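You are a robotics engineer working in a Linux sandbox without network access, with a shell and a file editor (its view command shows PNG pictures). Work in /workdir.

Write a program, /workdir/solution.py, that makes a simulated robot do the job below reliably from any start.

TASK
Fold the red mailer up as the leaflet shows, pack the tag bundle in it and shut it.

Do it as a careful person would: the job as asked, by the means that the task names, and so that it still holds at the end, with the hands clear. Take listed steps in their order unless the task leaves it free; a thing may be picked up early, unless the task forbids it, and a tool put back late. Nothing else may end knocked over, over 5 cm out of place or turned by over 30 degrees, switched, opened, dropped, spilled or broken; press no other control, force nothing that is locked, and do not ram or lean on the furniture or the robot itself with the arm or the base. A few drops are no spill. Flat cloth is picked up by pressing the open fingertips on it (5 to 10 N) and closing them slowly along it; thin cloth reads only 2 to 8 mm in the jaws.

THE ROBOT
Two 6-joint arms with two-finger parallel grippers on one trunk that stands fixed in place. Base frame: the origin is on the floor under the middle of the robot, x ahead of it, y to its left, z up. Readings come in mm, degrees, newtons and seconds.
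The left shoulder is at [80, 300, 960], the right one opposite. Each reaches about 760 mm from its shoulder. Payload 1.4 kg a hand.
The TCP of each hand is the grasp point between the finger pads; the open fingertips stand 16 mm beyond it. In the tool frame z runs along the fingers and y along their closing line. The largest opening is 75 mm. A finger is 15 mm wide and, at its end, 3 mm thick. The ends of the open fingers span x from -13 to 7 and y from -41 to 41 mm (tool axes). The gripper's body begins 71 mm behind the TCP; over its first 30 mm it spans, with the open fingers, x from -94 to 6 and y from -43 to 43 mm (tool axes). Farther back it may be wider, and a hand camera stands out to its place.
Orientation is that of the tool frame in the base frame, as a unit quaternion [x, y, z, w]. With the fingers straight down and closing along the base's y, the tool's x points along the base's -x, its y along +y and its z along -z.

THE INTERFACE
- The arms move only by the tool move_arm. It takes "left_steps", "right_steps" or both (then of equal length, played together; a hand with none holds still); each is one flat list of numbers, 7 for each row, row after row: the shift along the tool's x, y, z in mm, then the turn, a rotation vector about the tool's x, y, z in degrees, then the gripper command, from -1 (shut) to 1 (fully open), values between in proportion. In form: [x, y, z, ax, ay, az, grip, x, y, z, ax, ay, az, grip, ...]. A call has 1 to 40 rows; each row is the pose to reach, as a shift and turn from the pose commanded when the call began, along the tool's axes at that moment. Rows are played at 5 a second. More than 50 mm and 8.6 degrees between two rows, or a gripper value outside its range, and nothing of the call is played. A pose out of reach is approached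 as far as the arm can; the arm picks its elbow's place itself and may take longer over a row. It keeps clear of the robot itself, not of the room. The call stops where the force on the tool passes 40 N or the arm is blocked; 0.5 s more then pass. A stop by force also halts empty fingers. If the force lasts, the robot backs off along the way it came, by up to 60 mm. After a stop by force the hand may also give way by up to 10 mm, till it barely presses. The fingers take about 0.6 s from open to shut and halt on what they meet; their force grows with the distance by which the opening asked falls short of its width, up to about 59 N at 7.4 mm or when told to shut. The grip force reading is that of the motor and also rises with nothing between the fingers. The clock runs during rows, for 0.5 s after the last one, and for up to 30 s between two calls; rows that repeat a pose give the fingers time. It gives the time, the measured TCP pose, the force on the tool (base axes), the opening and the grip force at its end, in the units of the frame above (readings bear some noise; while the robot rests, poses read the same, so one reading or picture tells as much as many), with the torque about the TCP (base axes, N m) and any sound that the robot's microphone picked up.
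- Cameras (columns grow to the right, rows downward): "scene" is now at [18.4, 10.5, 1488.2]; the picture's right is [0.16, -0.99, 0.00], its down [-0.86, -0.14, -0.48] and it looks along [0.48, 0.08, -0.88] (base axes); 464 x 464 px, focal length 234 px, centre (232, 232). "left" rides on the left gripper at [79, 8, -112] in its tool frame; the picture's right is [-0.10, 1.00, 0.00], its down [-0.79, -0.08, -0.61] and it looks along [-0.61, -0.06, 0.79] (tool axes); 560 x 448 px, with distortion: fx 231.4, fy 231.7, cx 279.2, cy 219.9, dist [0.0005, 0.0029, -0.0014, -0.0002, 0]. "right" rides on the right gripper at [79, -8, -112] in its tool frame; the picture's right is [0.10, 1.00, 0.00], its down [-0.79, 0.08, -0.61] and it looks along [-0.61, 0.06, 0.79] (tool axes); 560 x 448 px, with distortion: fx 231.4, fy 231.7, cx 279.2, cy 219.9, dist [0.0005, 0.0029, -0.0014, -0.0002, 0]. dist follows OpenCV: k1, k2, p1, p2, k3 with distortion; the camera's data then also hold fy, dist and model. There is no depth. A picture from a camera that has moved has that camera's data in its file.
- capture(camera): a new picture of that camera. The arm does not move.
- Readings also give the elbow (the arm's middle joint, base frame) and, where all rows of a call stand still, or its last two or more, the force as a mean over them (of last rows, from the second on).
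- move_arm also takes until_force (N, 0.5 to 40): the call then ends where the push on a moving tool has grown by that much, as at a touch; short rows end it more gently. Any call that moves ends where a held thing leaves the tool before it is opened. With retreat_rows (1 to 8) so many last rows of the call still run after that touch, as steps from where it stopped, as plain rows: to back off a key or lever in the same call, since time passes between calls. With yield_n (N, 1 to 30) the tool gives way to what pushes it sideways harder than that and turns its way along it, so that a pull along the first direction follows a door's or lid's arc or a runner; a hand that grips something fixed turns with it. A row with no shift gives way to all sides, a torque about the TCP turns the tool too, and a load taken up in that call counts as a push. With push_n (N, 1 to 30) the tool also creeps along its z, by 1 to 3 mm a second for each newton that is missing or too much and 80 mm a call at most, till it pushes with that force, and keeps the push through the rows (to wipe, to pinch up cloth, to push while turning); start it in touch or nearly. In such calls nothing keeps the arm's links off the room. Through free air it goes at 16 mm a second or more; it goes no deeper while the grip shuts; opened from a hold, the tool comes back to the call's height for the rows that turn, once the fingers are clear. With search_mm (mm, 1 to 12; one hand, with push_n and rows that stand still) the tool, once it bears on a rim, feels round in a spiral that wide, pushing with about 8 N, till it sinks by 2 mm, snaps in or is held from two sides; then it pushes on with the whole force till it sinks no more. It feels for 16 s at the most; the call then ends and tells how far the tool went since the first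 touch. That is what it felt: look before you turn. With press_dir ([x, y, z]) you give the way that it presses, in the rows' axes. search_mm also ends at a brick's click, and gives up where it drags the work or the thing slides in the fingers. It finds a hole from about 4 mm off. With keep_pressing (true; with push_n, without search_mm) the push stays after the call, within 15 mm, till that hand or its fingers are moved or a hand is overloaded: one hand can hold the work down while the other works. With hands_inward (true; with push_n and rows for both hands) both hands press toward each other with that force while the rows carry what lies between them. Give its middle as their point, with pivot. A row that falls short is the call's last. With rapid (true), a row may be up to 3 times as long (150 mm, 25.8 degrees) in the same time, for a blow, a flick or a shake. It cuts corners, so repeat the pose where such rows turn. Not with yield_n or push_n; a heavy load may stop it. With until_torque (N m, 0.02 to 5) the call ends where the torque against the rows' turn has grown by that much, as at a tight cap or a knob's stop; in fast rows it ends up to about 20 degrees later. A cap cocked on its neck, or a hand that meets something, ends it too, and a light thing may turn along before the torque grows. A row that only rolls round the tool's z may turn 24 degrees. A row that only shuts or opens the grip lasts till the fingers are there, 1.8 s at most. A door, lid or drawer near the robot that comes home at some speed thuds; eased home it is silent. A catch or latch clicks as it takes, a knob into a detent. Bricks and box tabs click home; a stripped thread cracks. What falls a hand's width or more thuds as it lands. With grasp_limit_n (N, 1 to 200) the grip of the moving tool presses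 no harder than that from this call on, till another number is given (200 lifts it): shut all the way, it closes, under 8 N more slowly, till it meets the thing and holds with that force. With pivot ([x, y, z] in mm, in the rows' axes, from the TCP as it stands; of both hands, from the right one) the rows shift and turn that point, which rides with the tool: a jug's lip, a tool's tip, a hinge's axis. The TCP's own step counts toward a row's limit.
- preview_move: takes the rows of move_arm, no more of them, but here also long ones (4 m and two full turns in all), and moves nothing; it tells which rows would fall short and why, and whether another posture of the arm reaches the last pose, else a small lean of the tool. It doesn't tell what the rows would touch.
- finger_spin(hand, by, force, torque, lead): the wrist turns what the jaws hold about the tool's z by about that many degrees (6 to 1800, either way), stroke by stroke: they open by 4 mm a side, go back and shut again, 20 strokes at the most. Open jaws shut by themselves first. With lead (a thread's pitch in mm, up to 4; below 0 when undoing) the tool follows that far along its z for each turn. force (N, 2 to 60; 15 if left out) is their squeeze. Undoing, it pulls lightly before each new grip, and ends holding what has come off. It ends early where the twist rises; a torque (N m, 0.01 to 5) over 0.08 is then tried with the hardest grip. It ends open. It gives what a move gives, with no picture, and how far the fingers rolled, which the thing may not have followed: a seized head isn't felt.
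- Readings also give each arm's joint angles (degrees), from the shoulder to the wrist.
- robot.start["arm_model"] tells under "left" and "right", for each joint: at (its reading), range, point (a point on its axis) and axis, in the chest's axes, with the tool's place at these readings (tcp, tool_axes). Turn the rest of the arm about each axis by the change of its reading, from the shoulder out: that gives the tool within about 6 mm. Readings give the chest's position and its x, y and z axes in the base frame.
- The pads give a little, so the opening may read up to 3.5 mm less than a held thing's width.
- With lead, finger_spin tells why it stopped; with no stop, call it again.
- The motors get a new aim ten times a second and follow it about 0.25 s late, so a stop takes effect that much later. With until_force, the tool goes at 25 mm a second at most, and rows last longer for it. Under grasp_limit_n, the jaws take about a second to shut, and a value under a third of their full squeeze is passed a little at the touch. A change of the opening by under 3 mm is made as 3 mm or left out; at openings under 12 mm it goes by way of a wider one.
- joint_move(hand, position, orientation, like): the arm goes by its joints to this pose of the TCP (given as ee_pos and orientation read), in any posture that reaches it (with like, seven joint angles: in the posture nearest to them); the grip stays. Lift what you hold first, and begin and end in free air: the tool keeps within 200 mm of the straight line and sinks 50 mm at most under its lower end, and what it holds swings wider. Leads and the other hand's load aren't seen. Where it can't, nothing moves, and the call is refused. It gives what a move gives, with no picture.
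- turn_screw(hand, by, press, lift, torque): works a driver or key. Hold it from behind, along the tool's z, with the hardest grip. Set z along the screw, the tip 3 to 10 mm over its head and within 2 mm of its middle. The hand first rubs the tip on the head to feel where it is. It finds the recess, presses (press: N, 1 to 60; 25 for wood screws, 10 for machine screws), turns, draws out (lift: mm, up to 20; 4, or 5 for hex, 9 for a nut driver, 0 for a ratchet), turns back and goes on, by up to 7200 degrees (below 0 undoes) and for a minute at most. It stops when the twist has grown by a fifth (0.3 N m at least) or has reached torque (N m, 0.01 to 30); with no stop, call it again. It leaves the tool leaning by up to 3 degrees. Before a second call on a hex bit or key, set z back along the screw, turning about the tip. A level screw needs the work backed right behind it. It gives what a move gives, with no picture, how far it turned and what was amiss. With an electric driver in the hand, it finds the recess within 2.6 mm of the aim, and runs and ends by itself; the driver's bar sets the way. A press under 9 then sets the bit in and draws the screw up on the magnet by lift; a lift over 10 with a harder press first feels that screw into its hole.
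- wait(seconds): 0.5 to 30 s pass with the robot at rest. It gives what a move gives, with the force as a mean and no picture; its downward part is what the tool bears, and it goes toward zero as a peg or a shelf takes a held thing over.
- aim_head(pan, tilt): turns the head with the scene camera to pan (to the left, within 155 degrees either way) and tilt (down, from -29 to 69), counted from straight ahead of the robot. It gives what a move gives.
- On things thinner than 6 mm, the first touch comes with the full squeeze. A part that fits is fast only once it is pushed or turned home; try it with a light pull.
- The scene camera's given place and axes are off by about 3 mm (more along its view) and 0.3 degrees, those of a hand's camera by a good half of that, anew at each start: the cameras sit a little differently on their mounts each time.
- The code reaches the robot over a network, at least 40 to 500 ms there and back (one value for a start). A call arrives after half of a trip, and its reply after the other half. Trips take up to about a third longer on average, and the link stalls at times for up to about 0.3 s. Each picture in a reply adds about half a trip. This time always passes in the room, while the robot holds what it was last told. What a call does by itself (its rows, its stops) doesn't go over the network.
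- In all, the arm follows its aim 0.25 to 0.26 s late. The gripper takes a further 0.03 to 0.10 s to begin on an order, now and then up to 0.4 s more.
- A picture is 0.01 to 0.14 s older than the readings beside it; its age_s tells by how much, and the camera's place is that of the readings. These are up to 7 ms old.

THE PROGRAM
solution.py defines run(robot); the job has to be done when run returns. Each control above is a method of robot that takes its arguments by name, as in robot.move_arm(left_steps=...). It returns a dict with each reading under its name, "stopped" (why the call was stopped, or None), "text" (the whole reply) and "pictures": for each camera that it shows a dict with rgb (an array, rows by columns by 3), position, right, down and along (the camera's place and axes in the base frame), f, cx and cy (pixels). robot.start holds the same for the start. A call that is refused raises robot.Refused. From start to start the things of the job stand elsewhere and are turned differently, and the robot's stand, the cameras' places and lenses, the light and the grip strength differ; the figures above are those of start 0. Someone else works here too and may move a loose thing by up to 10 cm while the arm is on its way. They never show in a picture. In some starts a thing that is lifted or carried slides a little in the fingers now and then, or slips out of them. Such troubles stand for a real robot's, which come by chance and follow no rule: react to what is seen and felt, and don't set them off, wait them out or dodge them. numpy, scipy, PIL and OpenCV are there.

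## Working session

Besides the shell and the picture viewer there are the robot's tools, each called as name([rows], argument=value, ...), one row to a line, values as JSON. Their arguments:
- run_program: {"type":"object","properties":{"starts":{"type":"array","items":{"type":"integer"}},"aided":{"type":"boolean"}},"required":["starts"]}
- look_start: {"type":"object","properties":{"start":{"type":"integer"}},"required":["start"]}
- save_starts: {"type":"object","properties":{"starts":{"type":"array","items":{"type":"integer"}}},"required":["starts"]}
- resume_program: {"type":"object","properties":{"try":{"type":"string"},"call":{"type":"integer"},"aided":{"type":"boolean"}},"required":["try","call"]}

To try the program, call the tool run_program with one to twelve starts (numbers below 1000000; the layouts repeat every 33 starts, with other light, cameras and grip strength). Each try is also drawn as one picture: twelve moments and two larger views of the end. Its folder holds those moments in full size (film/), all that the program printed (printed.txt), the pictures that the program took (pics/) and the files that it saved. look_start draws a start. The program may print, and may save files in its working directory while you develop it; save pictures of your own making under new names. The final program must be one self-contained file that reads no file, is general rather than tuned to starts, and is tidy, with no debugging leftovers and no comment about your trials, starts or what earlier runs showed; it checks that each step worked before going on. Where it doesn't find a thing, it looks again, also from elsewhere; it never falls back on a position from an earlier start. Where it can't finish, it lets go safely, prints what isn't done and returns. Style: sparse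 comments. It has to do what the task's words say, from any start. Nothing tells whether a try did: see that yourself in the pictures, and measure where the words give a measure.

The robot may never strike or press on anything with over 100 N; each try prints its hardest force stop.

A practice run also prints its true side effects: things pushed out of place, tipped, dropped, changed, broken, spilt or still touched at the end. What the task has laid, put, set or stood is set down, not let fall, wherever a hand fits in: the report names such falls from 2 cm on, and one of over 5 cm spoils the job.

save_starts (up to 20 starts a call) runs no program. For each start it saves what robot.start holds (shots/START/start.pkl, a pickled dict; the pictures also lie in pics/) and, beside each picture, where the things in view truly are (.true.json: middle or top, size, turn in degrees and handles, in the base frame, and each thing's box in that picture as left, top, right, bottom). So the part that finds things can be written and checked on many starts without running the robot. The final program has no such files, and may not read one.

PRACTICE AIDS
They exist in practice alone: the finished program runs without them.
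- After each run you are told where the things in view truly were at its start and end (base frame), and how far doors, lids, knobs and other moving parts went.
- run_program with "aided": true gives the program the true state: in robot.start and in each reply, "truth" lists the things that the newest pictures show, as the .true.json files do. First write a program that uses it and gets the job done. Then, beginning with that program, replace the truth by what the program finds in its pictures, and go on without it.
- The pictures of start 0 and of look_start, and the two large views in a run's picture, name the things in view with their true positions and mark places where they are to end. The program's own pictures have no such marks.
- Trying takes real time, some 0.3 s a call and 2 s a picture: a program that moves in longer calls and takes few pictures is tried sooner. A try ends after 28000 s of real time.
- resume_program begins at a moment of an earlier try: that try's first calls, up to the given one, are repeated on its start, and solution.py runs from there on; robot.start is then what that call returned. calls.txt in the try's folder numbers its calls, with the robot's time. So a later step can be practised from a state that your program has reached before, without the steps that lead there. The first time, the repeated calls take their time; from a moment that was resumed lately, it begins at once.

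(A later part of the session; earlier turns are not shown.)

```bash
cd /workdir && cat dev/a_kin.py dev/b_model.py dev/d_arm.py
```

```text
import copy
from contextlib import suppress
from functools import partial

import cv2
import numpy as np
from scipy.ndimage import maximum_filter1d
from scipy.optimize import least_squares
from scipy.spatial import ConvexHull
from scipy.spatial.distance import cdist
from scipy.spatial.transform import Rotation

HANDS = ('left', 'right')
SIGN = {'left': 1.0, 'right': -1.0}
OTHER = {'left': 'right', 'right': 'left'}
TABLE = 740.0
UP = np.array([0.0, 0.0, 1.0])

# ---------------------------------------------------------------- arms

LIMITS = np.array([[-148, 173], [-88, 118], [2, 175], [-88, 88], [2, 178], [-118, 118]], float)
ZERO = np.array([0, 0, 13.77, -13.77, 90, 0])
UPPER, FORE, LINK = 264.0, 252.25, 74.0
WRIST = np.array([-44.0, 0.0, -166.3])
STIFF = np.array([340, 430, 300, 18, 18, 16.0])  # N m / rad
FLEX = 0.2  # share of a joint's give that its motor doesn't read
# joint offsets, shoulder shift and tilt, camera shift and turn
CAL_MEAN = np.array([0, 0.25, 0.1, 0, 0, 0, 0, 0, -1.5, 0.1, -0.85, 0, 0, 0, 0, 0, 0])
CAL_SD = np.array([0.5, 0.5, 0.5, 2.5, 2.5, 2.5, 12, 8, 3, 0.3, 0.4, 1.5, 1.5, 2, 0.2, 0.2, 0.2])


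def vec(*a):
    return np.array(a, float)


def cos(degrees):
    return np.cos(np.radians(degrees))


def sin(degrees):
    return np.sin(np.radians(degrees))


def unit(v):
    v = np.asarray(v, float)
    return v / np.linalg.norm(v)


def cross(a, b):
    return np.array([a[1] * b[2] - a[2] * b[1], a[2] * b[0] - a[0] * b[2], a[0] * b[1] - a[1] * b[0]])


def spin(degrees):
    return cv2.Rodrigues(np.radians(np.asarray(degrees, float)))[0]


def rotvec(R):
    return Rotation.from_matrix(R).as_rotvec(degrees=True)


def frame(z, x):
    z = unit(z)
    x = unit(np.asarray(x, float) - z * np.dot(x, z))
    return np.column_stack([x, cross(z, x), z])


def wrap(degrees):
    return (degrees + 180) % 360 - 180


def shoulder(hand):
    return vec(60, 300 * SIGN[hand], 960)


def ik(hand, p, R):
    """Joint angles of a TCP pose, and by how many degrees they stay inside their ranges."""
    s = SIGN[hand]
    w = p + R @ WRIST - shoulder(hand)
    a = np.arctan2(w[1], w[0])
    out, side = vec(np.cos(a), np.sin(a), 0), vec(-np.sin(a), np.cos(a), 0)
    z = R[:, 2]
    pitch = np.arctan2(z @ out, z[2]) % (2 * np.pi)
    r, h = np.hypot(w[0], w[1]) - 20 - LINK * np.sin(pitch), w[2] - LINK * np.cos(pitch)
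    d = np.hypot(r, h)
    elbow = np.arccos(np.clip((d * d - UPPER ** 2 - FORE ** 2) / (2 * UPPER * FORE), -1, 1))
    lift = np.arctan2(r, h) - np.arctan2(FORE * np.sin(elbow), UPPER + FORE * np.cos(elbow))
    x0 = out * np.cos(pitch) - UP * np.sin(pitch)
    roll = np.arctan2(cross(x0, R[:, 0]) @ z, x0 @ R[:, 0])
    yaw = np.arcsin(np.clip(z @ side, -1, 1))
    q = np.degrees([-s * a, lift, elbow, pitch - lift - elbow, s * yaw, -s * roll]) + ZERO
    return q, min((q - LIMITS[:, 0]).min(), (LIMITS[:, 1] - q).min(), (UPPER + FORE - d) / 2)


def fk(hand, q):
    """TCP pose at the joint angles q, with each joint's axis and a point on it."""
    s = SIGN[hand]
    q = np.radians(q - ZERO)
    a = -s * q[0]
    out, side = vec(np.cos(a), np.sin(a), 0), vec(-np.sin(a), np.cos(a), 0)
    way = [out * np.sin(t) + UP * np.cos(t) for t in np.cumsum(q[1:4])]
    points = np.cumsum([shoulder(hand), 20 * out, UPPER * way[0], FORE * way[1], LINK * way[2], 0 * UP], axis=0)
    x0 = cross(side, way[2])
    z = way[2] * np.cos(q[4]) + side * np.sin(s * q[4])
    x = x0 * np.cos(q[5]) - s * cross(z, x0) * np.sin(q[5])
    R = np.column_stack([x, cross(z, x), z])
    return points[5] - R @ WRIST, R, np.array([-s * UP, side, side, side, -s * x0, -s * z]), points


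def levers(axes, points, at):
    """Joint torques (N m) for each newton at a point."""
    return np.cross(axes, at - points) / 1000


def sag(hand, q):
    p, R, axes, points = fk(hand, q)
    torque = np.zeros(6)
    for centre, mass, n in (((points[1] + points[2]) / 2, 1.4, 2), ((points[2] + points[3]) / 2, 1.0, 3),
                            ((points[3] + points[4]) / 2, 0.45, 4), (points[4] + 20 * R[:, 2], 0.4, 5),
                            (p + R @ vec(-35, 0, -95), 0.6, 6)):
        torque[:n] -= 9.81 * mass * levers(axes[:n], points[:n], centre)[:, 2]
    return FLEX * np.degrees(torque / STIFF)


def true_pose(hand, cal, q):
    """Where the tool truly is, q being the read angles with their unread give added."""
    p, R = fk(hand, q + cal[:6])[:2]
    B = spin([cal[9], cal[10], 0])
    return shoulder(hand) + cal[6:9] + B @ (p - shoulder(hand)), B @ R


# ---------------------------------------------------------------- the mailer
# Its frame: origin on the table under the middle of the bottom, u along the box, v toward the lid, z up.

CARD = 1.6
SIDE, TOP, INNER, END = 80.8, 127.8, 132.55, 178.0
WALL, RIM, LID, TUCK, TIP = 46.0, 92.7, 93.1, 182.7, 223.9
EAR, WING = 78.4, 72.4


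def both_sides(half):
    return half + [(-u, v) for u, v in half[::-1] if u]


def build_panels():
    """name: (parent, point on the crease, its direction, outline when flat)."""
    notch = [(0, -82), (5.5, -83.4), (9.3, -87), (10.8, -RIM)]
    ear = [(EAR, 47.8), (116, 47.8), (120.1, 52), (120.1, 75.3), (95.2, 90.2), (EAR, 91.2)]
    wing = [(WING, 95), (81.4, 96.7), (92.4, 104.8), (102.8, 118.1), (111.2, 132.9), (111.2, 164.2), (WING, 177.8)]
    tuck = [(68.3, TUCK), (68.3, 203.4), (66, 213), (57.6, 221.2), (48.5, TIP)]
    panels = {
        'bottom': (None, None, None, both_sides([(SIDE, -WALL), (SIDE, WALL)])),
        'front': ('bottom', (0, -WALL), (-1, 0), both_sides(notch + [(EAR, -RIM), (EAR, -WALL)])),
        'back': ('bottom', (0, WALL), (1, 0), both_sides([(EAR, WALL), (EAR, LID)])),
        'lid': ('back', (0, LID), (1, 0), both_sides([(WING, LID), (WING, TUCK)])),
        'tuck': ('lid', (0, TUCK), (1, 0), both_sides(tuck)),
    }
    for s in (-1, 1):
        for name, parent, u, outline in (
                ('outer', 'bottom', SIDE, [(SIDE, -46.4), (TOP, -46.4), (TOP, 46.4), (SIDE, 46.4)]),
                ('top', ('outer', s), TOP, [(TOP, -43.8), (INNER, -43.5), (INNER, 43.5), (TOP, 43.8)]),
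                ('inner', ('top', s), INNER, [(INNER, -43.5), (END, -40.7), (END, 40.7), (INNER, 43.5)]),
                ('front ear', 'front', EAR, [(u, -v) for u, v in ear[::-1]]),
                ('back ear', 'back', EAR, ear),
                ('wing', 'lid', WING, wing)):
            panels[name, s] = (parent, (s * u, 0), (0, -s), [(s * u, v) for u, v in outline[::s]])
    return panels


PANELS = build_panels()
CREASES = [name for name in PANELS if name != 'bottom']


class Mailer:
    """Where the mailer stands and how far each crease is folded."""

    def __init__(self, place, angles=None):
        self.place = np.array(place, float)  # x, y, turn of u
        self.angles = {**dict.fromkeys(CREASES, 0.0), **(angles or {})}
        self.R = spin([0, 0, self.place[2]])
        self.origin = vec(self.place[0], self.place[1], TABLE)
        self.poses = {'bottom': (self.R, self.origin)}

    def but(self, angles):
        return Mailer(self.place, {**self.angles, **angles})

    def at_place(self, place):
        return Mailer(place, self.angles)

    def pose(self, name):
        if name not in self.poses:
            parent, at, axis, _ = PANELS[name]
            R, t = self.pose(parent)
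            Q, at = spin(vec(*axis, 0) * self.angles[name]), vec(*at, CARD / 2)
            self.poses[name] = R @ Q, t + R @ (at - Q @ at)
        return self.poses[name]

    def at(self, u, v, z=0.0, on='bottom'):
        R, t = self.pose(on)
        return t + R @ vec(u, v, z)

    def way(self, u, v, z=0.0, on='bottom'):
        return self.pose(on)[0] @ vec(u, v, z)

    def local(self, p, on='bottom'):
        R, t = self.pose(on)
        return (p - t) @ R

    def corners(self, name):
        R, t = self.pose(name)
        return OUTLINES[name] @ R.T + t


OUTLINES = {name: np.array([(u, v, CARD / 2) for u, v in panel[3]]) for name, panel in PANELS.items()}


def panel_grid(outline, step=11):
    low, high = outline.min(0), outline.max(0)
    inner = [(u, v, CARD / 2) for u in np.arange(low[0] + 2, high[0], step) for v in np.arange(low[1] + 2, high[1], step)
             if cv2.pointPolygonTest(outline[:, :2].astype(np.float32), (u, v), False) > 0]
    rim = [a + (b - a) * t for a, b in zip(outline, np.roll(outline, -1, axis=0))
           for t in np.linspace(0, 1, int(np.linalg.norm(b - a) / step) + 1, endpoint=False)]
    return np.array(inner + rim)


GRIDS = {name: panel_grid(outline) for name, outline in OUTLINES.items()}


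def card_points(box, skip=(), only=PANELS):
    return np.vstack([GRIDS[name] @ box.pose(name)[0].T + box.pose(name)[1] for name in only if name not in skip])


class Bundle:
    SIZE = vec(105, 55, 22)

    def __init__(self, place, match=1.0):
        self.place, self.match = np.array(place, float), match  # x, y, turn of its long side
        self.R, self.origin = spin([0, 0, self.place[2]]), vec(*self.place[:2], TABLE)

    def like(self, other):
        """The same, with its turn counted so that it is nearest to another's."""
        return Bundle((*self.place[:2], other.place[2] + (self.place[2] - other.place[2] + 90) % 180 - 90))

    def points(self):
        grid = np.mgrid[-0.5:0.5:9j, -0.5:0.5:5j, 0:1:3j].reshape(3, -1).T
        return grid * self.SIZE @ self.R.T + self.origin

    def gap(self, points):
        """How far the nearest of some points is from it, seen from above."""
        beyond = np.abs((points - self.origin) @ self.R)[:, :2] - self.SIZE[:2] / 2
        return (np.linalg.norm(np.maximum(beyond, 0), axis=1) + np.minimum(beyond.max(1), 0)).min()


class Table:
    def __init__(self, front, right, left, leaflet):
        self.front, self.right, self.left, self.leaflet = front, right, left, leaflet

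    def margin(self, p):
        return min(p[0] - self.front, p[1] - self.right, self.left - p[1])

    def leaflet_gap(self, points):
        height = points[:, 2] - TABLE
        return np.max([self.leaflet[0] + 0.35 * height - points[:, 0], self.leaflet[1] - points[:, 1], height - 320], axis=0).min()


# ---------------------------------------------------------------- moving

POINT = vec(0, 0, 16)  # the ends of the shut fingers, in the tool frame
SHUT, OPEN = 0.0, 75.0


class Trouble(Exception):
    pass


class Aim:
    """A wanted place p of a point of the tool, with its orientation, opening and the force it is to push with."""

    def __init__(self, p, R, width=SHUT, push=(0, 0, 0), tip=POINT):
        self.p, self.R, self.width = np.array(p, float), R, width
        self.push, self.tip = np.array(push, float), np.array(tip, float)

    def but(self, **changes):
        return Aim(**{**vars(self), **changes})

    def shifted(self, by, **changes):
        return self.but(p=self.p + by, **changes)

    def about(self, tip):
        return self.but(p=self.p + self.R @ (tip - self.tip), tip=tip)

    def tcp(self):
        return self.p - self.R @ self.tip

    def toward(self, b, t):
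        def mix(x, y):
            return x + (y - x) * t
        return Aim(mix(self.p, b.p), self.R @ spin(rotvec(self.R.T @ b.R) * t), mix(self.width, b.width),
                   mix(self.push, b.push), mix(self.tip, b.tip))


class Arm:
    def __init__(self, hand, reading):
        self.hand, self.cal, self.astray = hand, CAL_MEAN.copy(), False
        self.read(reading)
        self.sent = self.q.copy()
        self.aim = self.actual()

    def read(self, reading):
        R = Rotation.from_quat(reading[self.hand + '_orientation']).as_matrix()
        self.q = ik(self.hand, np.array(reading[self.hand + '_ee_pos'], float), R)[0]
        self.width = reading[self.hand + '_gripper_width']
        self.force = np.array(reading[self.hand + '_contact_force'], float)

    def bent(self):
        return self.q + sag(self.hand, self.q) + FLEX * (self.q - self.sent)

    def actual(self, tip=POINT):
        return Aim(*true_pose(self.hand, self.cal, self.bent()), self.width, tip=0 * UP).about(tip)

    def joints(self, aim):
        """The angles to command for an aim, and their margin."""
        B, base = spin([self.cal[9], self.cal[10], 0]), shoulder(self.hand)
        q, margin = ik(self.hand, base + B.T @ (aim.tcp() - base - self.cal[6:9]), B.T @ aim.R)
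        p, R, axes, points = fk(self.hand, q)
        give = (1 + FLEX) * np.degrees(levers(axes, points, p + R @ aim.tip) @ aim.push / STIFF)
        return q - self.cal[:6] - sag(self.hand, q) + give, margin

    def aim_at(self, q, width):
        return Aim(*true_pose(self.hand, self.cal, q + sag(self.hand, q)), width, tip=0 * UP).about(POINT)

    def pushing(self, tip=POINT):
        """The force that the tool pushes with, told from the joints' give."""
        p, R, axes, points = fk(self.hand, self.q)
        weight = 1 / vec(1.3, 1.5, 1.5, 0.1, 0.1, 0.1)
        A = levers(axes, points, p + R @ tip) * weight[:, None]
        return np.linalg.lstsq(A, np.radians(self.sent - self.q) * STIFF * weight, rcond=None)[0]


class Motion:
    def __init__(self, robot):
        self.robot = robot
        self.arms = {h: Arm(h, robot.start) for h in HANDS}
        self.heard = ''

    def row_count(self, hand, a, b, speed):
        (p0, R0), (p1, R1) = (fk(hand, self.arms[hand].joints(x)[0])[:2] for x in (a, b))
        far = max(np.linalg.norm(p1 - p0), np.linalg.norm(b.p - a.p))
        return int(max(far / (speed / 5), np.linalg.norm(rotvec(R0.T @ R1)) / min(7, speed / 10), abs(b.width - a.width) / 25) + 0.99) or 1

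    def swing(self, hand, aim, start=None, pace=1.0):
        """Rows on which the joints turn evenly."""
        arm = self.arms[hand]
        start = start or arm.aim
        q0, q1 = arm.joints(start)[0], arm.joints(aim)[0]
        poses = [fk(hand, q0 + (q1 - q0) * t)[:2] for t in np.linspace(0, 1, 9)]
        steps = [max(np.linalg.norm(b[0] - a[0]) / 42, np.linalg.norm(rotvec(a[1].T @ b[1])) / 7.5)
                 for a, b in zip(poses, poses[1:])]
        n = int(max(8 * max(steps) / pace, abs(aim.width - start.width) / 25)) + 1
        return [arm.aim_at(q0 + (q1 - q0) * t, start.width + (aim.width - start.width) * t)
                for t in np.arange(1, n) / n] + [aim]

    def play(self, rows, **options):
        """Plays the rows of one hand or both."""
        for hand, aims in rows.items():
            if min(self.arms[hand].joints(aim)[1] for aim in aims) < 0:
                raise Trouble(f"the {hand} arm doesn't reach")
        count = max(map(len, rows.values()))
        for first in range(0, count, 40):
            steps, ends = {}, {}
            for hand, aims in rows.items():
                arm = self.arms[hand]
                p0, R0 = fk(hand, arm.sent)[:2]
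                steps[hand + '_steps'] = numbers = []
                for i in range(first, min(first + 40, count)):
                    aim = aims[min(i, len(aims) - 1)]
                    q = arm.joints(aim)[0]
                    p, R = fk(hand, q)[:2]
                    numbers += map(float, [*(R0.T @ (p - p0)), *rotvec(R0.T @ R), np.clip(aim.width / 37.5 - 1, -1, 1)])
                    ends[hand] = q, aim
            try:
                self.take(self.robot.move_arm(**steps, **options), ends)
            except self.robot.Refused as refusal:
                raise Trouble(str(refusal))

    def take(self, reply, ends):
        self.heard += reply['text']
        short = reply['stopped'] or ('out of reach' in reply['text'] and 'out of reach')
        for hand, arm in self.arms.items():
            arm.read(reply)
            if hand in ends:
                arm.sent, arm.aim = ends[hand]
                if short:
                    arm.sent, arm.astray = arm.q.copy(), True
                    arm.aim = arm.actual()
        if short:
            raise Trouble(f'the arm stopped: {short}')

    def settle(self, hand):
        """Makes the command agree with the arm again after a move that fell short."""
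        arm = self.arms[hand]
        p, R = fk(hand, arm.q)[:2]
        with suppress(self.robot.Refused):
            self.take(self.robot.joint_move(hand=hand, position=p.tolist(), orientation=Rotation.from_matrix(R).as_quat().tolist()),
                      {hand: (arm.q.copy(), arm.actual())})
        arm.astray = False

    def go(self, hand, *aims, speed=120, **options):
        self.together({hand: aims}, speed, **options)

    def together(self, ways, speed, **options):
        """Moves the hands, in step, along straight lines through their aims."""
        rows = {hand: [self.arms[hand].aim] for hand in ways}
        for goals in zip(*ways.values()):
            legs = [(hand, rows[hand][-1].about(b.tip), b) for hand, b in zip(ways, goals)]
            count = max(self.row_count(*leg, speed) for leg in legs)
            for hand, a, b in legs:
                rows[hand] += [a.toward(b, (i + 1) / count) for i in range(count)]
        self.play({hand: aims[1:] for hand, aims in rows.items()}, **options)

    def pause(self, seconds):
        self.take(self.robot.wait(seconds=seconds), {})
```

```bash
cd /workdir && cat dev/e_room.py dev/f_hands.py dev/g_eyes.py dev/m_run.py
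```

```text
# ---------------------------------------------------------------- room for the hands

def block(*corners):
    hull = ConvexHull(np.array(corners, float))
    return np.unique(hull.equations.round(5), axis=0), hull.points


def slab(*levels):
    """A convex piece from its cuts across the tool: (z, x from, x to, y from, y to) each."""
    return block(*[(x, y, z) for z, x0, x1, y0, y1 in levels for x in (x0, x1) for y in (y0, y1)])


FINGER = [slab((16, -5, 7, 0, 2.8), (-13, -33, 7, 0, 9)), slab((-13, -33, 7, 0, 9), (-52, -72, 7, 0, 25), (-68, -80, 7, 0, 25))]
PALM = [slab((-64, -94, 7, -43, 43), (-101, -94, 7, -43, 43)), slab((-101, -78, -10, -34, 34), (-170, -78, -10, -34, 34)),
        slab((-100, -10, 100, -20, 20), (-138, -10, 100, -20, 20))]
# balls round the links: link, place, radius
BALLS = np.array([(0, 0, 0, -150, 43), (0, 12, 0, -80, 36), (0, 16, 0, -17, 36), (1, -5, 0, -60, 49), (1, -67, 0, 0, 36),
                  (1, 0, 0, -6, 36), (2, -44, 0, -150, 33), (2, -55, 22, -72, 41), (2, -55, -22, -72, 41),
                  (2, -20, 0, -35, 30), (2, 88, 0, -120, 14)], float)


def skin(pieces, step=14):
    """Points along the edges of convex pieces."""
    points = [a + (b - a) * t for _, corners in pieces for i, a in enumerate(corners) for j, b in enumerate(corners[:i])
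              if i ^ j in (1, 2) or i - j == 4 for t in np.linspace(0, 1, int(np.linalg.norm(b - a) / step) + 2)]
    return np.unique(np.round(points, 2), axis=0)


FINGER_SKIN, PALM_SKIN = skin(FINGER), skin(PALM, 20)


def hand_points(aim):
    finger = FINGER_SKIN + (0, aim.width / 2, 0)
    return np.vstack([finger, finger * (1, -1, 1), PALM_SKIN]) @ aim.R.T + aim.tcp()


def hand_gap(aim, points):
    """How far each point is from the hand."""
    local = (points - aim.tcp()) @ aim.R
    beside = np.column_stack([local[:, 0], np.abs(local[:, 1]) - aim.width / 2, local[:, 2]])
    return np.min([(p @ planes[:, :3].T + planes[:, 3]).max(1)
                   for p, pieces in ((beside, FINGER), (local, PALM)) for planes, _ in pieces], axis=0)


def arm_balls(hand, q):
    p, R, axes, points = fk(hand, q)
    links = [(frame(points[k] - points[k - 1], cross(axes[1], points[k] - points[k - 1])), points[k]) for k in (3, 4)]
    links.append((R, p))
    return np.array([links[int(b[0])][0] @ b[1:4] + links[int(b[0])][1] for b in BALLS])


def arms_gap(left, right):
    """The room between the two arms' links, from their balls."""
    gap = cdist(left, right) - BALLS[:, 4:] - BALLS[:, 4]
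    gap[7:, 7:] = np.inf
    return gap.min()


def body_gap(points, radius=0):
    """How far points stay from the slab that carries the arms."""
    ahead, above = points[:, 0] - 170, np.abs(points[:, 2] - 830) - 40
    return (np.hypot(np.maximum(ahead, 0), np.maximum(above, 0)) + np.minimum(np.maximum(ahead, above), 0) - radius).min()


def arm_pieces(hand, q, aim):
    """The arm and its hand as convex pieces, a little too large, for masking them in pictures."""
    ball = np.array([unit(v) for v in np.mgrid[-1:2, -1:2, -1:2].reshape(3, -1).T if v.any()])
    points = fk(hand, q)[3]
    links = [np.vstack([a + (b - a) * t + ball * 52 for t in (0, 0.5, 1)]) for a, b in zip(points[1:4], points[2:5])]
    fingers = [(skin([piece]) + (0, aim.width / 2, 0)) * (1, side, 1) for piece in FINGER for side in (1, -1)]
    return links, [piece @ aim.R.T + aim.tcp() for piece in fingers + [skin([piece]) for piece in PALM]]


# ---------------------------------------------------------------- hands at the table

PARK = vec(-45, 0, 100, 70, 90, 0)


def pointing(azimuth, tilt):
    return vec(cos(azimuth) * sin(tilt), sin(azimuth) * sin(tilt), -cos(tilt))


def lowest_tip(R):
    """The point of the shut fingers that meets the table first."""
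    return vec(1 - np.clip(30 * R[2, 0], -6, 6), -np.clip(15 * R[2, 1], -2.7, 2.7), 16)


def facing(hand, p, z, x, most=106):
    """An orientation with z as given and x as near to the wanted way as the wrist can roll."""
    R = frame(z, x)
    for _ in range(4):
        roll = ik(hand, p - R @ POINT, R)[0][5]
        R = R @ spin([0, 0, SIGN[hand] * (roll - np.clip(roll, -most, most))])
    return R


class Hands(Motion):
    def __init__(self, robot):
        super().__init__(robot)
        self.box = self.bundle = self.table = None

    def shape(self, hand, aim):
        q, margin = self.arms[hand].joints(aim)
        return aim, hand_points(aim), arm_balls(hand, q), (q, margin)

    def room(self, hand, aims, other=None, card=None, floor=None, alone=True):
        """The least room, in mm, that a hand has at these aims; a joint's margin counts 1 mm a degree."""
        beside, its_points, its_balls, _ = self.shape(OTHER[hand], other or self.arms[OTHER[hand]].aim)
        gaps = []
        for aim, points, balls, (q, margin) in (self.shape(hand, aim) for aim in aims):
            commanded = hand_points(Aim(*fk(hand, q)[:2], aim.width, tip=0 * UP))
            gaps.append([margin, arms_gap(balls, its_balls), hand_gap(aim, its_points).min(), hand_gap(beside, points).min(),
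                         min(body_gap(points), body_gap(commanded)) + 6, body_gap(balls[:6], BALLS[:6, 4]),
                         points[-len(PALM_SKIN):, 2].min() - TABLE if floor is None else points[:, 2].min() - TABLE - floor,
                         99 if card is None else min(hand_gap(aim, card).min(), (cdist(card, balls[:6]) - BALLS[:6, 4]).min()),
                         self.table.leaflet_gap(points)])
        self.gaps = np.min(gaps, axis=0)
        return self.gaps.min() if alone else self.gaps[1:4].min()

    def things(self):
        points = card_points(self.box)
        return points if self.bundle is None else np.vstack([points, self.bundle.points()])

    def travel(self, hand, goal):
        """Takes a free hand to a goal on a way that keeps clear of everything."""
        arm, things = self.arms[hand], self.things()
        start = arm.aim.but(push=0 * UP)
        middle = (arm.joints(start)[0] + arm.joints(goal)[0]) / 2
        park = arm.aim_at(PARK, goal.width)
        ways = [[]] + [[arm.aim_at(middle - (0, up, 0, 0, 0, 0), goal.width)] for up in (8, 16, 26)]
        for up in (50, 110):
            a, b = start.shifted(UP * up), goal.shifted(UP * up)
            ways += [[a], [b], [a, b]]
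        a, b = (x.shifted(-50 * x.R[:, 2] + 20 * UP) for x in (start, goal))
        ways += [[a], [b], [a, b], [park], [a, park, b]]
        needed = min(self.room(hand, [start, goal], card=things, floor=0) - 3, 15)
        best = -np.inf, None
        for way in ways:
            stops = [start] + way + [goal]
            rows = sum((self.swing(hand, b, a) for a, b in zip(stops, stops[1:])), [])
            best = max(best, (self.room(hand, rows, card=things, floor=0), rows), key=lambda x: x[0])
            if best[0] >= needed:
                break
        if best[0] < min(needed, 2):
            raise Trouble(f'no free way for the {hand} hand')
        self.play({hand: best[1]})

    def parked(self, hand):
        return np.abs(self.arms[hand].sent - PARK).max() < 10

    def park(self, *hands):
        for hand in hands or HANDS:
            if not self.parked(hand):
                self.travel(hand, self.arms[hand].aim_at(PARK, SHUT))

    def let_go(self, hand, back=60):
        aim = self.arms[hand].aim.but(push=0 * UP)
        self.go(hand, aim, aim.shifted(UP * 4), aim.shifted(-aim.R[:, 2] * back), speed=90)

    def free_hands(self):
        """Lets go of whatever the hands hold or press on, and takes them out of the way."""
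        order = sorted(HANDS, key=lambda hand: np.linalg.norm(self.arms[hand].aim.push))
        for hand in order:
            arm = self.arms[hand]
            with suppress(Trouble):
                if arm.astray:
                    self.settle(hand)
                if not self.parked(hand):
                    loose = arm.actual().but(width=min(arm.width + 16, OPEN))
                    ways = [loose.shifted(way * far) for far in (70, 40) for way in (-loose.R[:, 2], UP, unit(UP - loose.R[:, 2]))]
                    self.go(hand, loose, loose, choose(ways, lambda aim: self.room(hand, [aim]), 5, -np.inf), speed=60, grasp_limit_n=200)
        for hand in order * 2:
            with suppress(Trouble):
                self.park(hand)


def choose(options, room, enough=10, least=0):
    """The first option with enough room, else the one with the most."""
    best = -np.inf, None
    for option in options:
        best = max(best, (room(option), option), key=lambda x: x[0])
        if best[0] >= enough:
            break
    if best[0] < least:
        raise Trouble('no room for the hands')
    return best[1]


# ---------------------------------------------------------------- looking

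HEAD_AIMS = (10, 60), (-15, 55), (30, 50)
FLAT = doubts()


def camera_pose(hand, cal, mount):
    q, offset, axes = mount
    p, R = true_pose(hand, cal, q)
    return p + R @ (offset + cal[11:14]), R @ spin(cal[14:17]) @ axes


def apart(a, b):
    """How far a thing has moved between two places, its turn counted too."""
    return np.linalg.norm(a.place[:2] - b.place[:2]) + 1.5 * abs(wrap(a.place[2] - b.place[2]))


class Eyes(Hands):
    def __init__(self, robot):
        super().__init__(robot)
        self.scene_error = np.zeros(6)
        self.loose = set()  # the creases that may have moved
        self.sights = []  # for each place of the flat blank: that place and the cameras' poses as it showed them

    def look(self, camera):
        reply = self.robot.capture(camera=camera)
        self.heard += reply['text']
        view = View(reply['pictures'][camera])
        view.camera = camera
        if camera in HANDS:
            arm = self.arms[camera]
            p, R = fk(camera, arm.q)[:2]
            view.mount = arm.bent(), R.T @ (view.position - p), R.T @ view.axes
            view.position, view.axes = camera_pose(camera, arm.cal, view.mount)
            view.doubt = np.multiply(view.doubt, 1 + np.linalg.norm(arm.aim.push) / 3)
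        else:
            view.mount = view.position, view.axes
            view = view.nudged(self.scene_error)
        for hand, arm in self.arms.items():
            links, own = arm_pieces(hand, arm.q, arm.actual())
            view.hidden |= cv2.dilate(view.paint(own if hand == camera else links + own), np.ones((5, 5), np.uint8))
        return view

    def see(self, *guesses, place=(8, 8, 5)):
        """Looks where the mailer stands and how it is folded, starting from each guess at its creases."""
        views = [self.look(camera) for camera in ('scene', *HANDS) if camera == 'scene' or not self.parked(camera)]
        doubt = doubts(place, self.loose)
        fit = max((Fit(views, self.box.but(guess), doubt) for guess in guesses or [{}]), key=Fit.merit)
        if fit.share < 0.55:
            found = search_mailer(views[0], fit.mailer)
            fit = max([fit] + [Fit(views, self.box.but(guess).at_place(found.place), doubt) for guess in guesses or [{}]], key=Fit.merit)
        self.saw(views, guesses, doubt, fit)  #D
        if fit.share < 0.3 or fit.matched < 25:
            raise Trouble("the mailer doesn't show as expected")
        self.box = fit.guess.but({name: fit.mailer.angles[name] for name in self.loose}).at_place(fit.mailer.place)
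        self.override()  #D
        return self.box

    def confirm(self):
        planned = self.box
        if apart(self.see(), planned) > 14:
            raise Trouble('the mailer has been moved')

    def find_bundle(self):
        """Finds the bundle from the head, turning it and clearing the view where need be."""
        for attempt in range(3):
            bundle = search_bundle(self.look('scene'))
            if bundle is None and attempt:
                bundle = self.scan_for_bundle()
            if bundle is not None:
                self.bundle = bundle
                return bundle
            self.park('right', *['left'] * attempt)
        raise Trouble("the tag bundle doesn't show")

    def scan_for_bundle(self):
        for y in (-150, -50, -250):
            try:
                self.travel('right', Aim((380, y, TABLE + 200), frame(pointing(10, 25), (1, 0, 0)) @ spin([0, 0, 180]), OPEN))
            except Trouble:
                continue
            bundle = search_bundle(self.look('right'))
            if bundle is not None:
                return bundle

    def survey(self):
        """Finds the flat blank, the table and the bundle."""
        self.play({hand: self.swing(hand, arm.aim_at(PARK, SHUT)) for hand, arm in self.arms.items()})
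        for pan, tilt in HEAD_AIMS:
            self.take(self.robot.aim_head(pan=pan, tilt=tilt), {})
            view = self.look('scene')
            fit = Fit([view], search_mailer(view, Mailer((450, 100, 0))), FLAT)
            if fit.share > 0.6 and fit.matched > 100:
                return self.take_stock(view, fit.mailer)
        raise Trouble("the mailer doesn't show")

    def take_stock(self, view, blank):
        self.box, self.bundle = Mailer(blank.place), search_bundle(view)
        if self.bundle is not None:
            view.hidden |= cv2.dilate(view.paint([self.bundle.points()]), np.ones((5, 5), np.uint8))
        self.table = search_table(view, blank.at(0, 45))
        self.stocked(view)  #D

    def viewpoints(self, hand, count, seen):
        """Poses, as unlike each other as can be, from which a hand's camera has the blank in view."""
        arm, things, options = self.arms[hand], self.things(), []
        toward = unit((shoulder(hand) - self.box.origin) * (1, 1, 0))
        out = np.degrees(np.arctan2(-toward[1], -toward[0]))
        far = np.linalg.norm((shoulder(hand) - self.box.origin)[:2])
        target = self.box.at(0, 30) + toward * np.clip(far - 520, 0, 160)
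        for tilt, azimuth in [(5, 0)] + [(tilt, azimuth) for tilt in (25, 45) for azimuth in (0, -45, 45, -90, 90)]:
            for roll in range(-100, 101, 25):
                R = frame(pointing(out + azimuth, tilt), -pointing(out, 90)) @ spin([0, 0, roll])
                gaze = R @ unit((-0.4, 0, 0.9))
                aim = Aim(target + gaze * min(190 / gaze[2], -190) - R @ vec(79, 0, -128), R)
                aim = aim.shifted(UP * max(TABLE + 65 - aim.p[2], 0))
                q, margin = arm.joints(aim)
                if margin > 10 and gaze[2] < -0.6 and self.room(hand, [aim], card=things, floor=20) > 10 and self.gaps[4:].min() > 25:
                    options.append((q, aim))
        picked = []
        while len(picked) < min(count, len(options)):
            known = seen + [q for q, _ in picked] or [vec(0, 45, 100, 30, 90, 100)]
            picked.append(max(options, key=lambda o: min(np.linalg.norm((o[0] - q) * (2, 1, 1, 1, 1, 0.6)) for q in known)))
        return [aim for _, aim in sorted(picked, key=lambda o: o[0][5])]

    def sight(self, view):
        """The camera's pose as the flat blank shows it, with the weight of that, or None."""
        view.doubt = 25, 5
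        fit = Fit([view], self.box, FLAT / 1000, (40, 40, 30, 24, 16, 16, 10, 6, 4, 3, 2))
        self.sighted(view, fit)  #D
        if fit.share > 0.7 and fit.matched > 60:
            spread = fit.spread[-7:-1, -7:-1] + np.diag(np.repeat((0.4, 0.08), 3) ** 2)
            return view.camera, view.mount, fit.views[0].position, fit.views[0].axes, np.linalg.inv(np.linalg.cholesky(spread))

    def calibrate(self, count):
        """Learns the errors of both arms and all cameras from views of the flat blank."""
        for _ in range(3):
            self.park()
            blank = self.see()
            earlier, sights = copy.copy(self.sights), []
            self.sights.append((blank, sights))
            for hand in HANDS:
                seen = [s[1][0] for _, group in earlier for s in group if s[0] == hand]
                for aim in self.viewpoints(hand, count, seen):
                    self.travel(hand, aim)
                    sights += filter(None, [self.sight(self.look(hand))])
                self.park(hand)
            view = self.look('scene')
            if apart(Fit([view], blank, FLAT).mailer, blank) < 2.5:
                sights += filter(None, [self.sight(view)])
                return self.adjust()
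            self.sights = earlier
        raise Trouble("the mailer doesn't lie still")

    def adjust(self):
        size = len(CAL_MEAN)

        def parts(x):
            return dict(zip(HANDS, (x[:size], x[size:2 * size]))), x[2 * size:2 * size + 6], x[2 * size + 6:].reshape(-1, 3)

        def misfit(x):
            cal, scene, shifts = parts(x)
            rows = [(cal[hand] - CAL_MEAN) / CAL_SD for hand in HANDS] + [scene / np.repeat((3, 0.35), 3)]
            for (blank, sights), shift in zip(self.sights, shifts):
                turn = spin([0, 0, shift[2]])
                for camera, mount, position, axes, weight in sights:
                    p, R = camera_pose(camera, cal[camera], mount) if camera in HANDS else (mount[0] + scene[:3], spin(scene[3:]) @ mount[1])
                    p, R = blank.origin + turn.T @ (p - blank.origin - vec(*shift[:2], 0)), turn.T @ R
                    rows.append(weight @ np.r_[p - position, rotvec(R @ axes.T)])
            return np.concatenate(rows)
        first = np.r_[self.arms['left'].cal, self.arms['right'].cal, self.scene_error, np.zeros(3 * len(self.sights))]
        solved = least_squares(misfit, first, loss='soft_l1', f_scale=3, max_nfev=30)
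        self.adjusted(solved)  #D
        cal, self.scene_error, shifts = parts(solved.x)
        for hand, arm in self.arms.items():
            arm.cal = cal[hand]
            arm.aim = arm.aim_at(arm.sent, arm.aim.width)
        self.take_stock(self.look('scene'), Mailer(self.box.place + shifts[-1]))


# ---------------------------------------------------------------- the job

class Job(Folder):
    def __init__(self, robot):
        super().__init__(robot)
        self.ready = self.packed = False

    def prepare(self):
        self.survey()
        self.calibrate(3)
        self.clear_bundle()
        self.bring_blank()
        self.calibrate(5)
        self.clear_bundle()
        self.ready = True

    def pack(self):
        self.centre_box()
        for _ in range(4):
            self.find_bundle()
            inside, beside = (Bundle((*self.box.at(u, v)[:2], self.box.place[2])) for u, v in ((0, 2), (172, -15)))
            if self.carry_bundle(inside):
                break
            if self.bundle.gap(beside.origin[None]) < -20 and abs(sin(self.bundle.place[2] - beside.place[2])) < 0.2:
                raise Trouble("the right arm doesn't reach into the box")
            if not self.carry_bundle(beside):
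                self.drag_bundle(beside.origin)
            self.park()
        self.park()
        self.see()
        u, v, _ = self.box.local(self.find_bundle().origin)
        self.packed = abs(u) < 13 and abs(v) < 18

    def settled(self, name):
        return name not in self.loose and self.box.angles[name] > 75

    def steps(self):
        """Each step's name and action, what the creases may look like after it, and whether it is done."""
        def folded(*names, least=62):
            return lambda: all(self.box.angles[name] > least for name in names)
        yield 'finding the things', self.prepare, [], lambda: self.ready
        yield 'back wall', self.back_wall, [{'back': a, 'lid': b} for a, b in ((70, -10), (25, 25), (0, 0))], folded('back', least=55)
        yield 'front wall', self.front_wall, [{'front': a} for a in (72, 35, 0)], folded('front', least=55)
        for s in (-1, 1):
            ears = [(wall + ' ear', s) for wall in WALLS]
            yield f'{WORKER[s]} ears', partial(self.ears, s), [dict(zip(ears, x)) for x in ((88, 88), (88, 0), (0, 0))], folded(*ears)
        for s in (1, -1):
            outcomes = [side_angles(s, *x) for x in ((90, 90, 90), (45, 50, 50), (0, 17, 3))]
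            yield f'{WORKER[s]} side wall', partial(self.side, s), outcomes, partial(self.settled, ('inner', s))
        yield 'packing the tag bundle', self.pack, [], lambda: self.packed
        for s in (1, -1):
            yield f'{WORKER[s]} wing', partial(self.wing, s), [{('wing', s): a} for a in (62, 0)], partial(self.settled, ('wing', s))
        yield 'shutting the lid', self.lid, [{'lid': a, 'tuck': b} for a, b in ((91, 88), (50, 55), (-8, 50))], partial(self.settled, 'lid')

    def attempt(self, action, outcomes, done):
        for _ in range(4):
            try:
                action()
                if outcomes:
                    self.see()
            except Trouble as trouble:
                print('Trouble:', trouble)
                self.troubled()  #D
                self.free_hands()
                with suppress(Trouble):
                    if outcomes:
                        self.see({}, *outcomes)
            if done():
                return True
        return False

    def work(self):
        steps = list(self.steps())
        for k, (name, *step) in enumerate(steps):
            if self.skipped(k, name): continue  #D
            if not self.attempt(*step):
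                return print('Not done:', ', '.join(name for name, *_ in steps[k:]))
        print('The mailer is packed and shut.')


def run(robot):
    job = Job(robot)
    try:
        job.work()
    except Exception as error:
        job.free_hands()
        print('Not finished:', repr(error))
```

```bash
cd /workdir && cat dev/dbg.py; cat dev/x1.py; cat dev/x3.py; cat dev/zst.py; cat o l
```

```text
import builtins, pickle, time, traceback, base64
np.set_printoptions(precision=1, suppress=True, linewidth=200)
_out = open('out.txt', 'w')
def print(*a):
    builtins.print(*a, file=_out, flush=True)
TN = {'front wall':'front','back wall':'back','lid':'lid','tuck flap':'tuck'}
for _s,_n in ((-1,'left'),(1,'right')):
    for _a,_b in (('outer wall','outer'),('wall top','top'),('inner wall','inner'),('front ear','front ear'),('back ear','back ear'),('lid wing','wing')): TN[f'{_n} {_a}']=(_b,_s)
PIV={'front':(0,-46),'back':(0,46),'lid':(0,93.1),'tuck':(0,182.7)}
for _s in(-1,1): PIV.update({('outer',_s):(_s*80.8,0),('top',_s):(_s*127.8,0),('inner',_s):(_s*132.55,0),('front ear',_s):(_s*78.4,-70),('back ear',_s):(_s*78.4,70),('wing',_s):(_s*72.4,137.1)})
def short(n): return n if isinstance(n,str) else 'LR'[n[1]>0]+''.join(w[0] for w in n[0].split())
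def fmt(ang,only=None): return ' '.join(f'{short(k)}={ang[k]:.0f}' for k in CREASES if k in ang and abs(ang[k])>0.9 and (only is None or k in only))
class Spy:
    def __init__(self, robot):
        self.robot=robot; self.start=robot.start; self.Refused=robot.Refused; self.n=0; self.ang={}; self.m=None; self.t=0; self.bundle=None; self.tilt=0; self.z=741; self.seen={}; self.piv={}; self.place=None; self.shots=0
        self.note(robot.start)
    def note(self,r):
        self.t=r.get('time',self.t); tr=r.get('truth') or []; self.truth=tr
        for t in tr:
            nm=t['name'].replace('red mailer ','')
            if nm in TN: self.seen[TN[nm]]=t['now']; self.piv[TN[nm]]=t['pivot']
            if nm=='tag bundle': self.bundle=t
            if t['name']=='red mailer': self.place=np.array([*t['centre'][:2],t['yaw']]); self.tilt=t['tilt']; self.z=t['centre'][2]
        for t in tr:
            for sd,nm in ((-1,'left'),(1,'right')):
                if t['name']==f'red mailer {nm} inner wall' and ('top',sd) not in self.seen and abs(self.seen.get(('outer',sd),self.ang.get(('outer',sd),0)))<5:
                    self.seen['top',sd]=float(np.degrees(np.arcsin(np.clip((t['centre'][2]-741)/27.5,-1,1)))-t['now']*0.83)
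        self.ang.update(self.seen); self.m=None
    def true(self,base=None):
        if self.place is None and not self.piv: return None
        ang={**(base.angles if base else self.ang),**self.seen}; x0=self.place if self.place is not None else base.place; w=1 if self.place is not None else 0.01
        def f(x):
            m=Mailer(x,ang); return np.concatenate([w*(x-x0)]+[(m.at(*PIV[k],0.8,on=k)-p)[:2] for k,p in self.piv.items() if PANELS[k][0]=='bottom' or PANELS[k][0] in self.piv])
        return Mailer(least_squares(f,x0,loss='soft_l1').x,ang)
    def __getattr__(self,name):
        def call(**kw):
            r=getattr(self.robot,name)(**kw); self.n+=1
            if name!='capture': self.seen={}; self.piv={}; self.place=None
            if name=='capture': self.note(r); self.last=r['pictures'][kw['camera']]
            else: self.t=r.get('time',self.t)
            extra=[l for l in r['text'].split('\n') if not l.startswith(('left_','right_','time','chest','head','left joints','right joints','taken','every row'))]
            if extra and name!='capture': print('   !',self.n,extra)
            if name=='capture' and 'heard' in r['text']: print('   ! capture',self.n,[l for l in extra if 'heard' in l]); self.M.heard+=r['text']
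            return r
        return call
def show(M,h,tag='',tip=None):
    arm=M.arms[h]; m=M.box; a=arm.actual(arm.aim.tip if tip is None else tip)
    print(f"{M.robot.n} {tag} {h[0]} at{m.local(a.p)} err{(a.p-arm.aim.p)@m.R} push{arm.pushing(a.tip)@m.R} F{-arm.force@m.R} w{arm.width}")
def packv(v):
    return dict(jpg=cv2.imencode('.png',v.rgb.astype(np.uint8))[1],hidden=np.packbits(v.hidden),position=v.position,axes=v.axes,focal=v.focal,centre=v.centre,dist=v.dist,camera=v.camera,mount=v.mount)
def dplace(a,b): d=a-b; d[2]=wrap(d[2]); return d
USE_TRUTH=False; PEEK=True; SAVE=True; STOP=99; ONCE=False
class Dev(Job):
    first=0; step=0; offset=np.zeros(3)
    def who(self): return next(f.name for f in traceback.extract_stack()[::-1] if f.name not in('who','saw','see','confirm','peek','bundled','troubled'))
    def saw(self,views,guesses,doubt,fit):
        S=self.robot; t=S.true(fit.mailer); t=self.t=t and t.at_place(t.place+self.offset); m=fit.mailer
        if SAVE: pickle.dump(dict(views=[packv(v) for v in views],place=self.box.place,angles=self.box.angles,guesses=guesses,doubt=doubt,loose=set(self.loose),true=t and t.place,seen=dict(S.seen),fit=(m.place,m.angles),who=self.who(),step=self.step),open(f'see{S.n:03d}.pk','wb'))
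        ang=' '.join(f"{short(k)}={m.angles[k]:.0f}"+(f"/{S.seen[k]:.0f}" if k in S.seen and abs(S.seen[k]-m.angles[k])>4 else '' if k in S.seen else '?') for k in CREASES if k in self.loose or (k in S.seen and abs(S.seen[k]-m.angles[k])>6))
        print(f" {S.n} {self.who()} {''.join(v.camera[0] for v in views)} {m.place.round()} e{dplace(m.place,t.place) if t else ''} {fit.share:.2f}/{fit.matched} {ang}"+(f' tilt{S.tilt}' if S.tilt>1 else ''))
    def override(self):
        if USE_TRUTH and self.t and self.ready:
            if apart(self.t,self.box)>6: self.box=self.box.at_place(self.t.place); print('   PLACE FIXED')
            fix={k:a for k,a in self.robot.seen.items() if k in self.loose and abs(a-self.box.angles[k])>8}
            if fix: self.box=self.box.but(fix); print('   FIXED',fmt(fix))
    def peek(self,*a):
        if not PEEK: return
        S=self.robot; S.capture(camera='scene')
        for h in HANDS:
            if not self.parked(h) and np.linalg.norm(self.arms[h].aim.push)<15: S.capture(camera=h); show(self,h,'   '+self.who())
        print('       ',S.place,fmt(S.seen,self.loose))
    def stocked(self,view):
        S=self.robot; T=self.table; t=S.true(self.box)
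        print(f' {S.n} stock',self.box.place,t and dplace(self.box.place,t.place),'table',T.front,T.right,T.left,T.leaflet)
        if t: self.offset=dplace(self.box.place,t.place)
        self.bundled()
    def bundled(self):
        b,t=self.bundle,self.robot.bundle
        print(f'   {self.robot.n} bundle',b and b.place,b and round(b.match,2),t and b and dplace(b.place,np.array([*t['centre'][:2],t['yaw']])+self.offset),t and (t['centre'],t['tilt']))
    def find_bundle(self):
        b=super().find_bundle(); self.bundled(); return b
    def sighted(self,view,fit):
        self.marks=getattr(self,'marks','')+f' {view.camera[0]}{fit.share:.2f}/{fit.matched}/{np.linalg.norm(fit.views[0].position-view.position):.0f}'
    def adjusted(self,solved):
        print('   sights',self.marks,'cost',round(solved.cost,1),'n',len(solved.fun),'shift',solved.x[40:]); self.marks=''
    def troubled(self):
        print('   ',self.robot.n,' < '.join(f'{f.name}:{f.lineno}' for f in traceback.extract_tb(__import__('sys').exc_info()[2])[::-1]),getattr(self,'gaps',''))
        if ONCE: raise RuntimeError('stop')
    def skipped(self,k,name):
        if k<self.first or k>STOP: return True
        self.step=k; print(f'== {k} {name} call {self.robot.n} t={self.robot.t:.0f} cpu={time.process_time():.0f}'); self.keep(k)
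    def keep(self,k):
        T=self.table
        pickle.dump(dict(arms={h:(a.cal,a.sent,vars(a.aim)) for h,a in self.arms.items()},box=self.box and (self.box.place,self.box.angles),bundle=self.bundle and self.bundle.place,table=T and (T.front,T.right,T.left,T.leaflet),
            more=dict(first=k,offset=self.offset,loose=self.loose,scene_error=self.scene_error,ready=self.ready,packed=self.packed),n=self.robot.n),open(f'state{k}.pk','wb'))
    def restore(self):
        st=pickle.loads(base64.b64decode(STATE))
        for h,(cal,sent,aim) in st['arms'].items():
            a=self.arms[h]; a.cal=cal; a.sent=sent; a.aim=Aim(**aim)
        self.box=Mailer(*st['box']); self.bundle=None if st['bundle'] is None else Bundle(st['bundle']); self.table=Table(*st['table']); vars(self).update(st['more']); self.robot.n=st['n']
def main(M,S): M.work()
def run(robot):
    S=Spy(robot); M=S.M=Dev(S)
    try:
        if 'STATE' in globals(): M.restore()
        main(M,S)
    except Exception:
        print('' if ONCE and 'RuntimeError: stop' in traceback.format_exc() else traceback.format_exc()[-900:])
    print(f'== end call {S.n} t={S.t:.0f} cpu={time.process_time():.0f}')
USE_TRUTH=False; ONCE=False; PEEK=False
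USE_TRUTH=False; ONCE=True; STOP=5; SAVE=False
def fine(M,tag):
    S=M.robot
    for c in ('scene','left'): S.capture(camera=c)
    t=S.true(M.box); t=t.at_place(t.place+M.offset); arm=M.arms['left']; a=arm.actual(vec(-21,0,0)); out=[]
    for w,k in (('front',-1),('back',1)):
        p=a.p+M.box.way(0,k*(arm.width/2+6)); l=t.local(p,(w+' ear',-1)); out.append(f'{w} {t.angles[w]:.0f} ear{t.angles[w+" ear",-1]:.0f} along {-l[0]-EAR:.1f} h {abs(l[1])-WALL-(54.3-0.6*(-l[0]-EAR)):.1f}')
    print(tag,out,t.local(a.p),arm.width,round(arm.aim.width,1),arm.pushing(a.tip)@t.R,t.place)
def main(M,S):
    s=-1; hand='left'; skis=partial(M.skis,s)
    for f0,f1,du,dv in ((12,20,2,0),):
        way=M.box.way(-s,0); R=frame(way*sin(44)-UP*cos(44),way)
        M.travel(hand,skis(R,0).shifted(UP*30)); M.see({'front':57,'back':52})
        off=M.box.way(0,dv); inn=M.box.way(-s*du,0)
        M.go(hand,skis(R,0).shifted(UP*3+off)); fine(M,'over')
        M.go(hand,skis(R,0,7).shifted(off),skis(R,0,7).shifted(off),speed=50); fine(M,'touch')
        for t in np.linspace(0,1,8):
            M.play({hand:[skis(R,t,np.interp(t,(0,0.4),(f0,f1))).shifted(off+inn*min(1,2*t))]*2}); fine(M,f'{t:.2f}')
import sys,pickle; sys.path.insert(0,'/workdir'); sys.path.insert(0,'/workdir/dev')
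from dry import *
np.set_printoptions(precision=1, suppress=True, linewidth=200)
def state(path):
    i=int(path.split('start')[1].split('/')[0])%33; M=Dry(Fake(i)); M.i=i; M.log=[]; M.low={}; M.name=''; st=pickle.load(open(path,'rb'))
    for h,(cal,sent,aim) in st['arms'].items():
        a=M.arms[h]; a.cal=cal; a.sent=sent; a.aim=Aim(**aim); p,R=fk(h,sent)[:2]; M.robot.r[h+'_ee_pos']=p; M.robot.r[h+'_orientation']=Rotation.from_matrix(R).as_quat(); a.read(M.robot.r)
    M.box=Mailer(*st['box']); M.bundle=None if st['bundle'] is None else Bundle(st['bundle']); M.table=Table(*st['table']); vars(M).update(st['more']); return M
#!/bin/bash
cd /workdir; d=$(ls -dt runs/* | head -1); echo $d; cat $d/out.txt
#!/bin/bash
# l RUN N : tail of each start's log
for d in runs/$1_*; do echo "#### $d"; grep -v '^   *\[\|^[0-9]*    \|sights' $d/out.txt | tail -${2:-8} | cut -c1-${3:-175}; done
```

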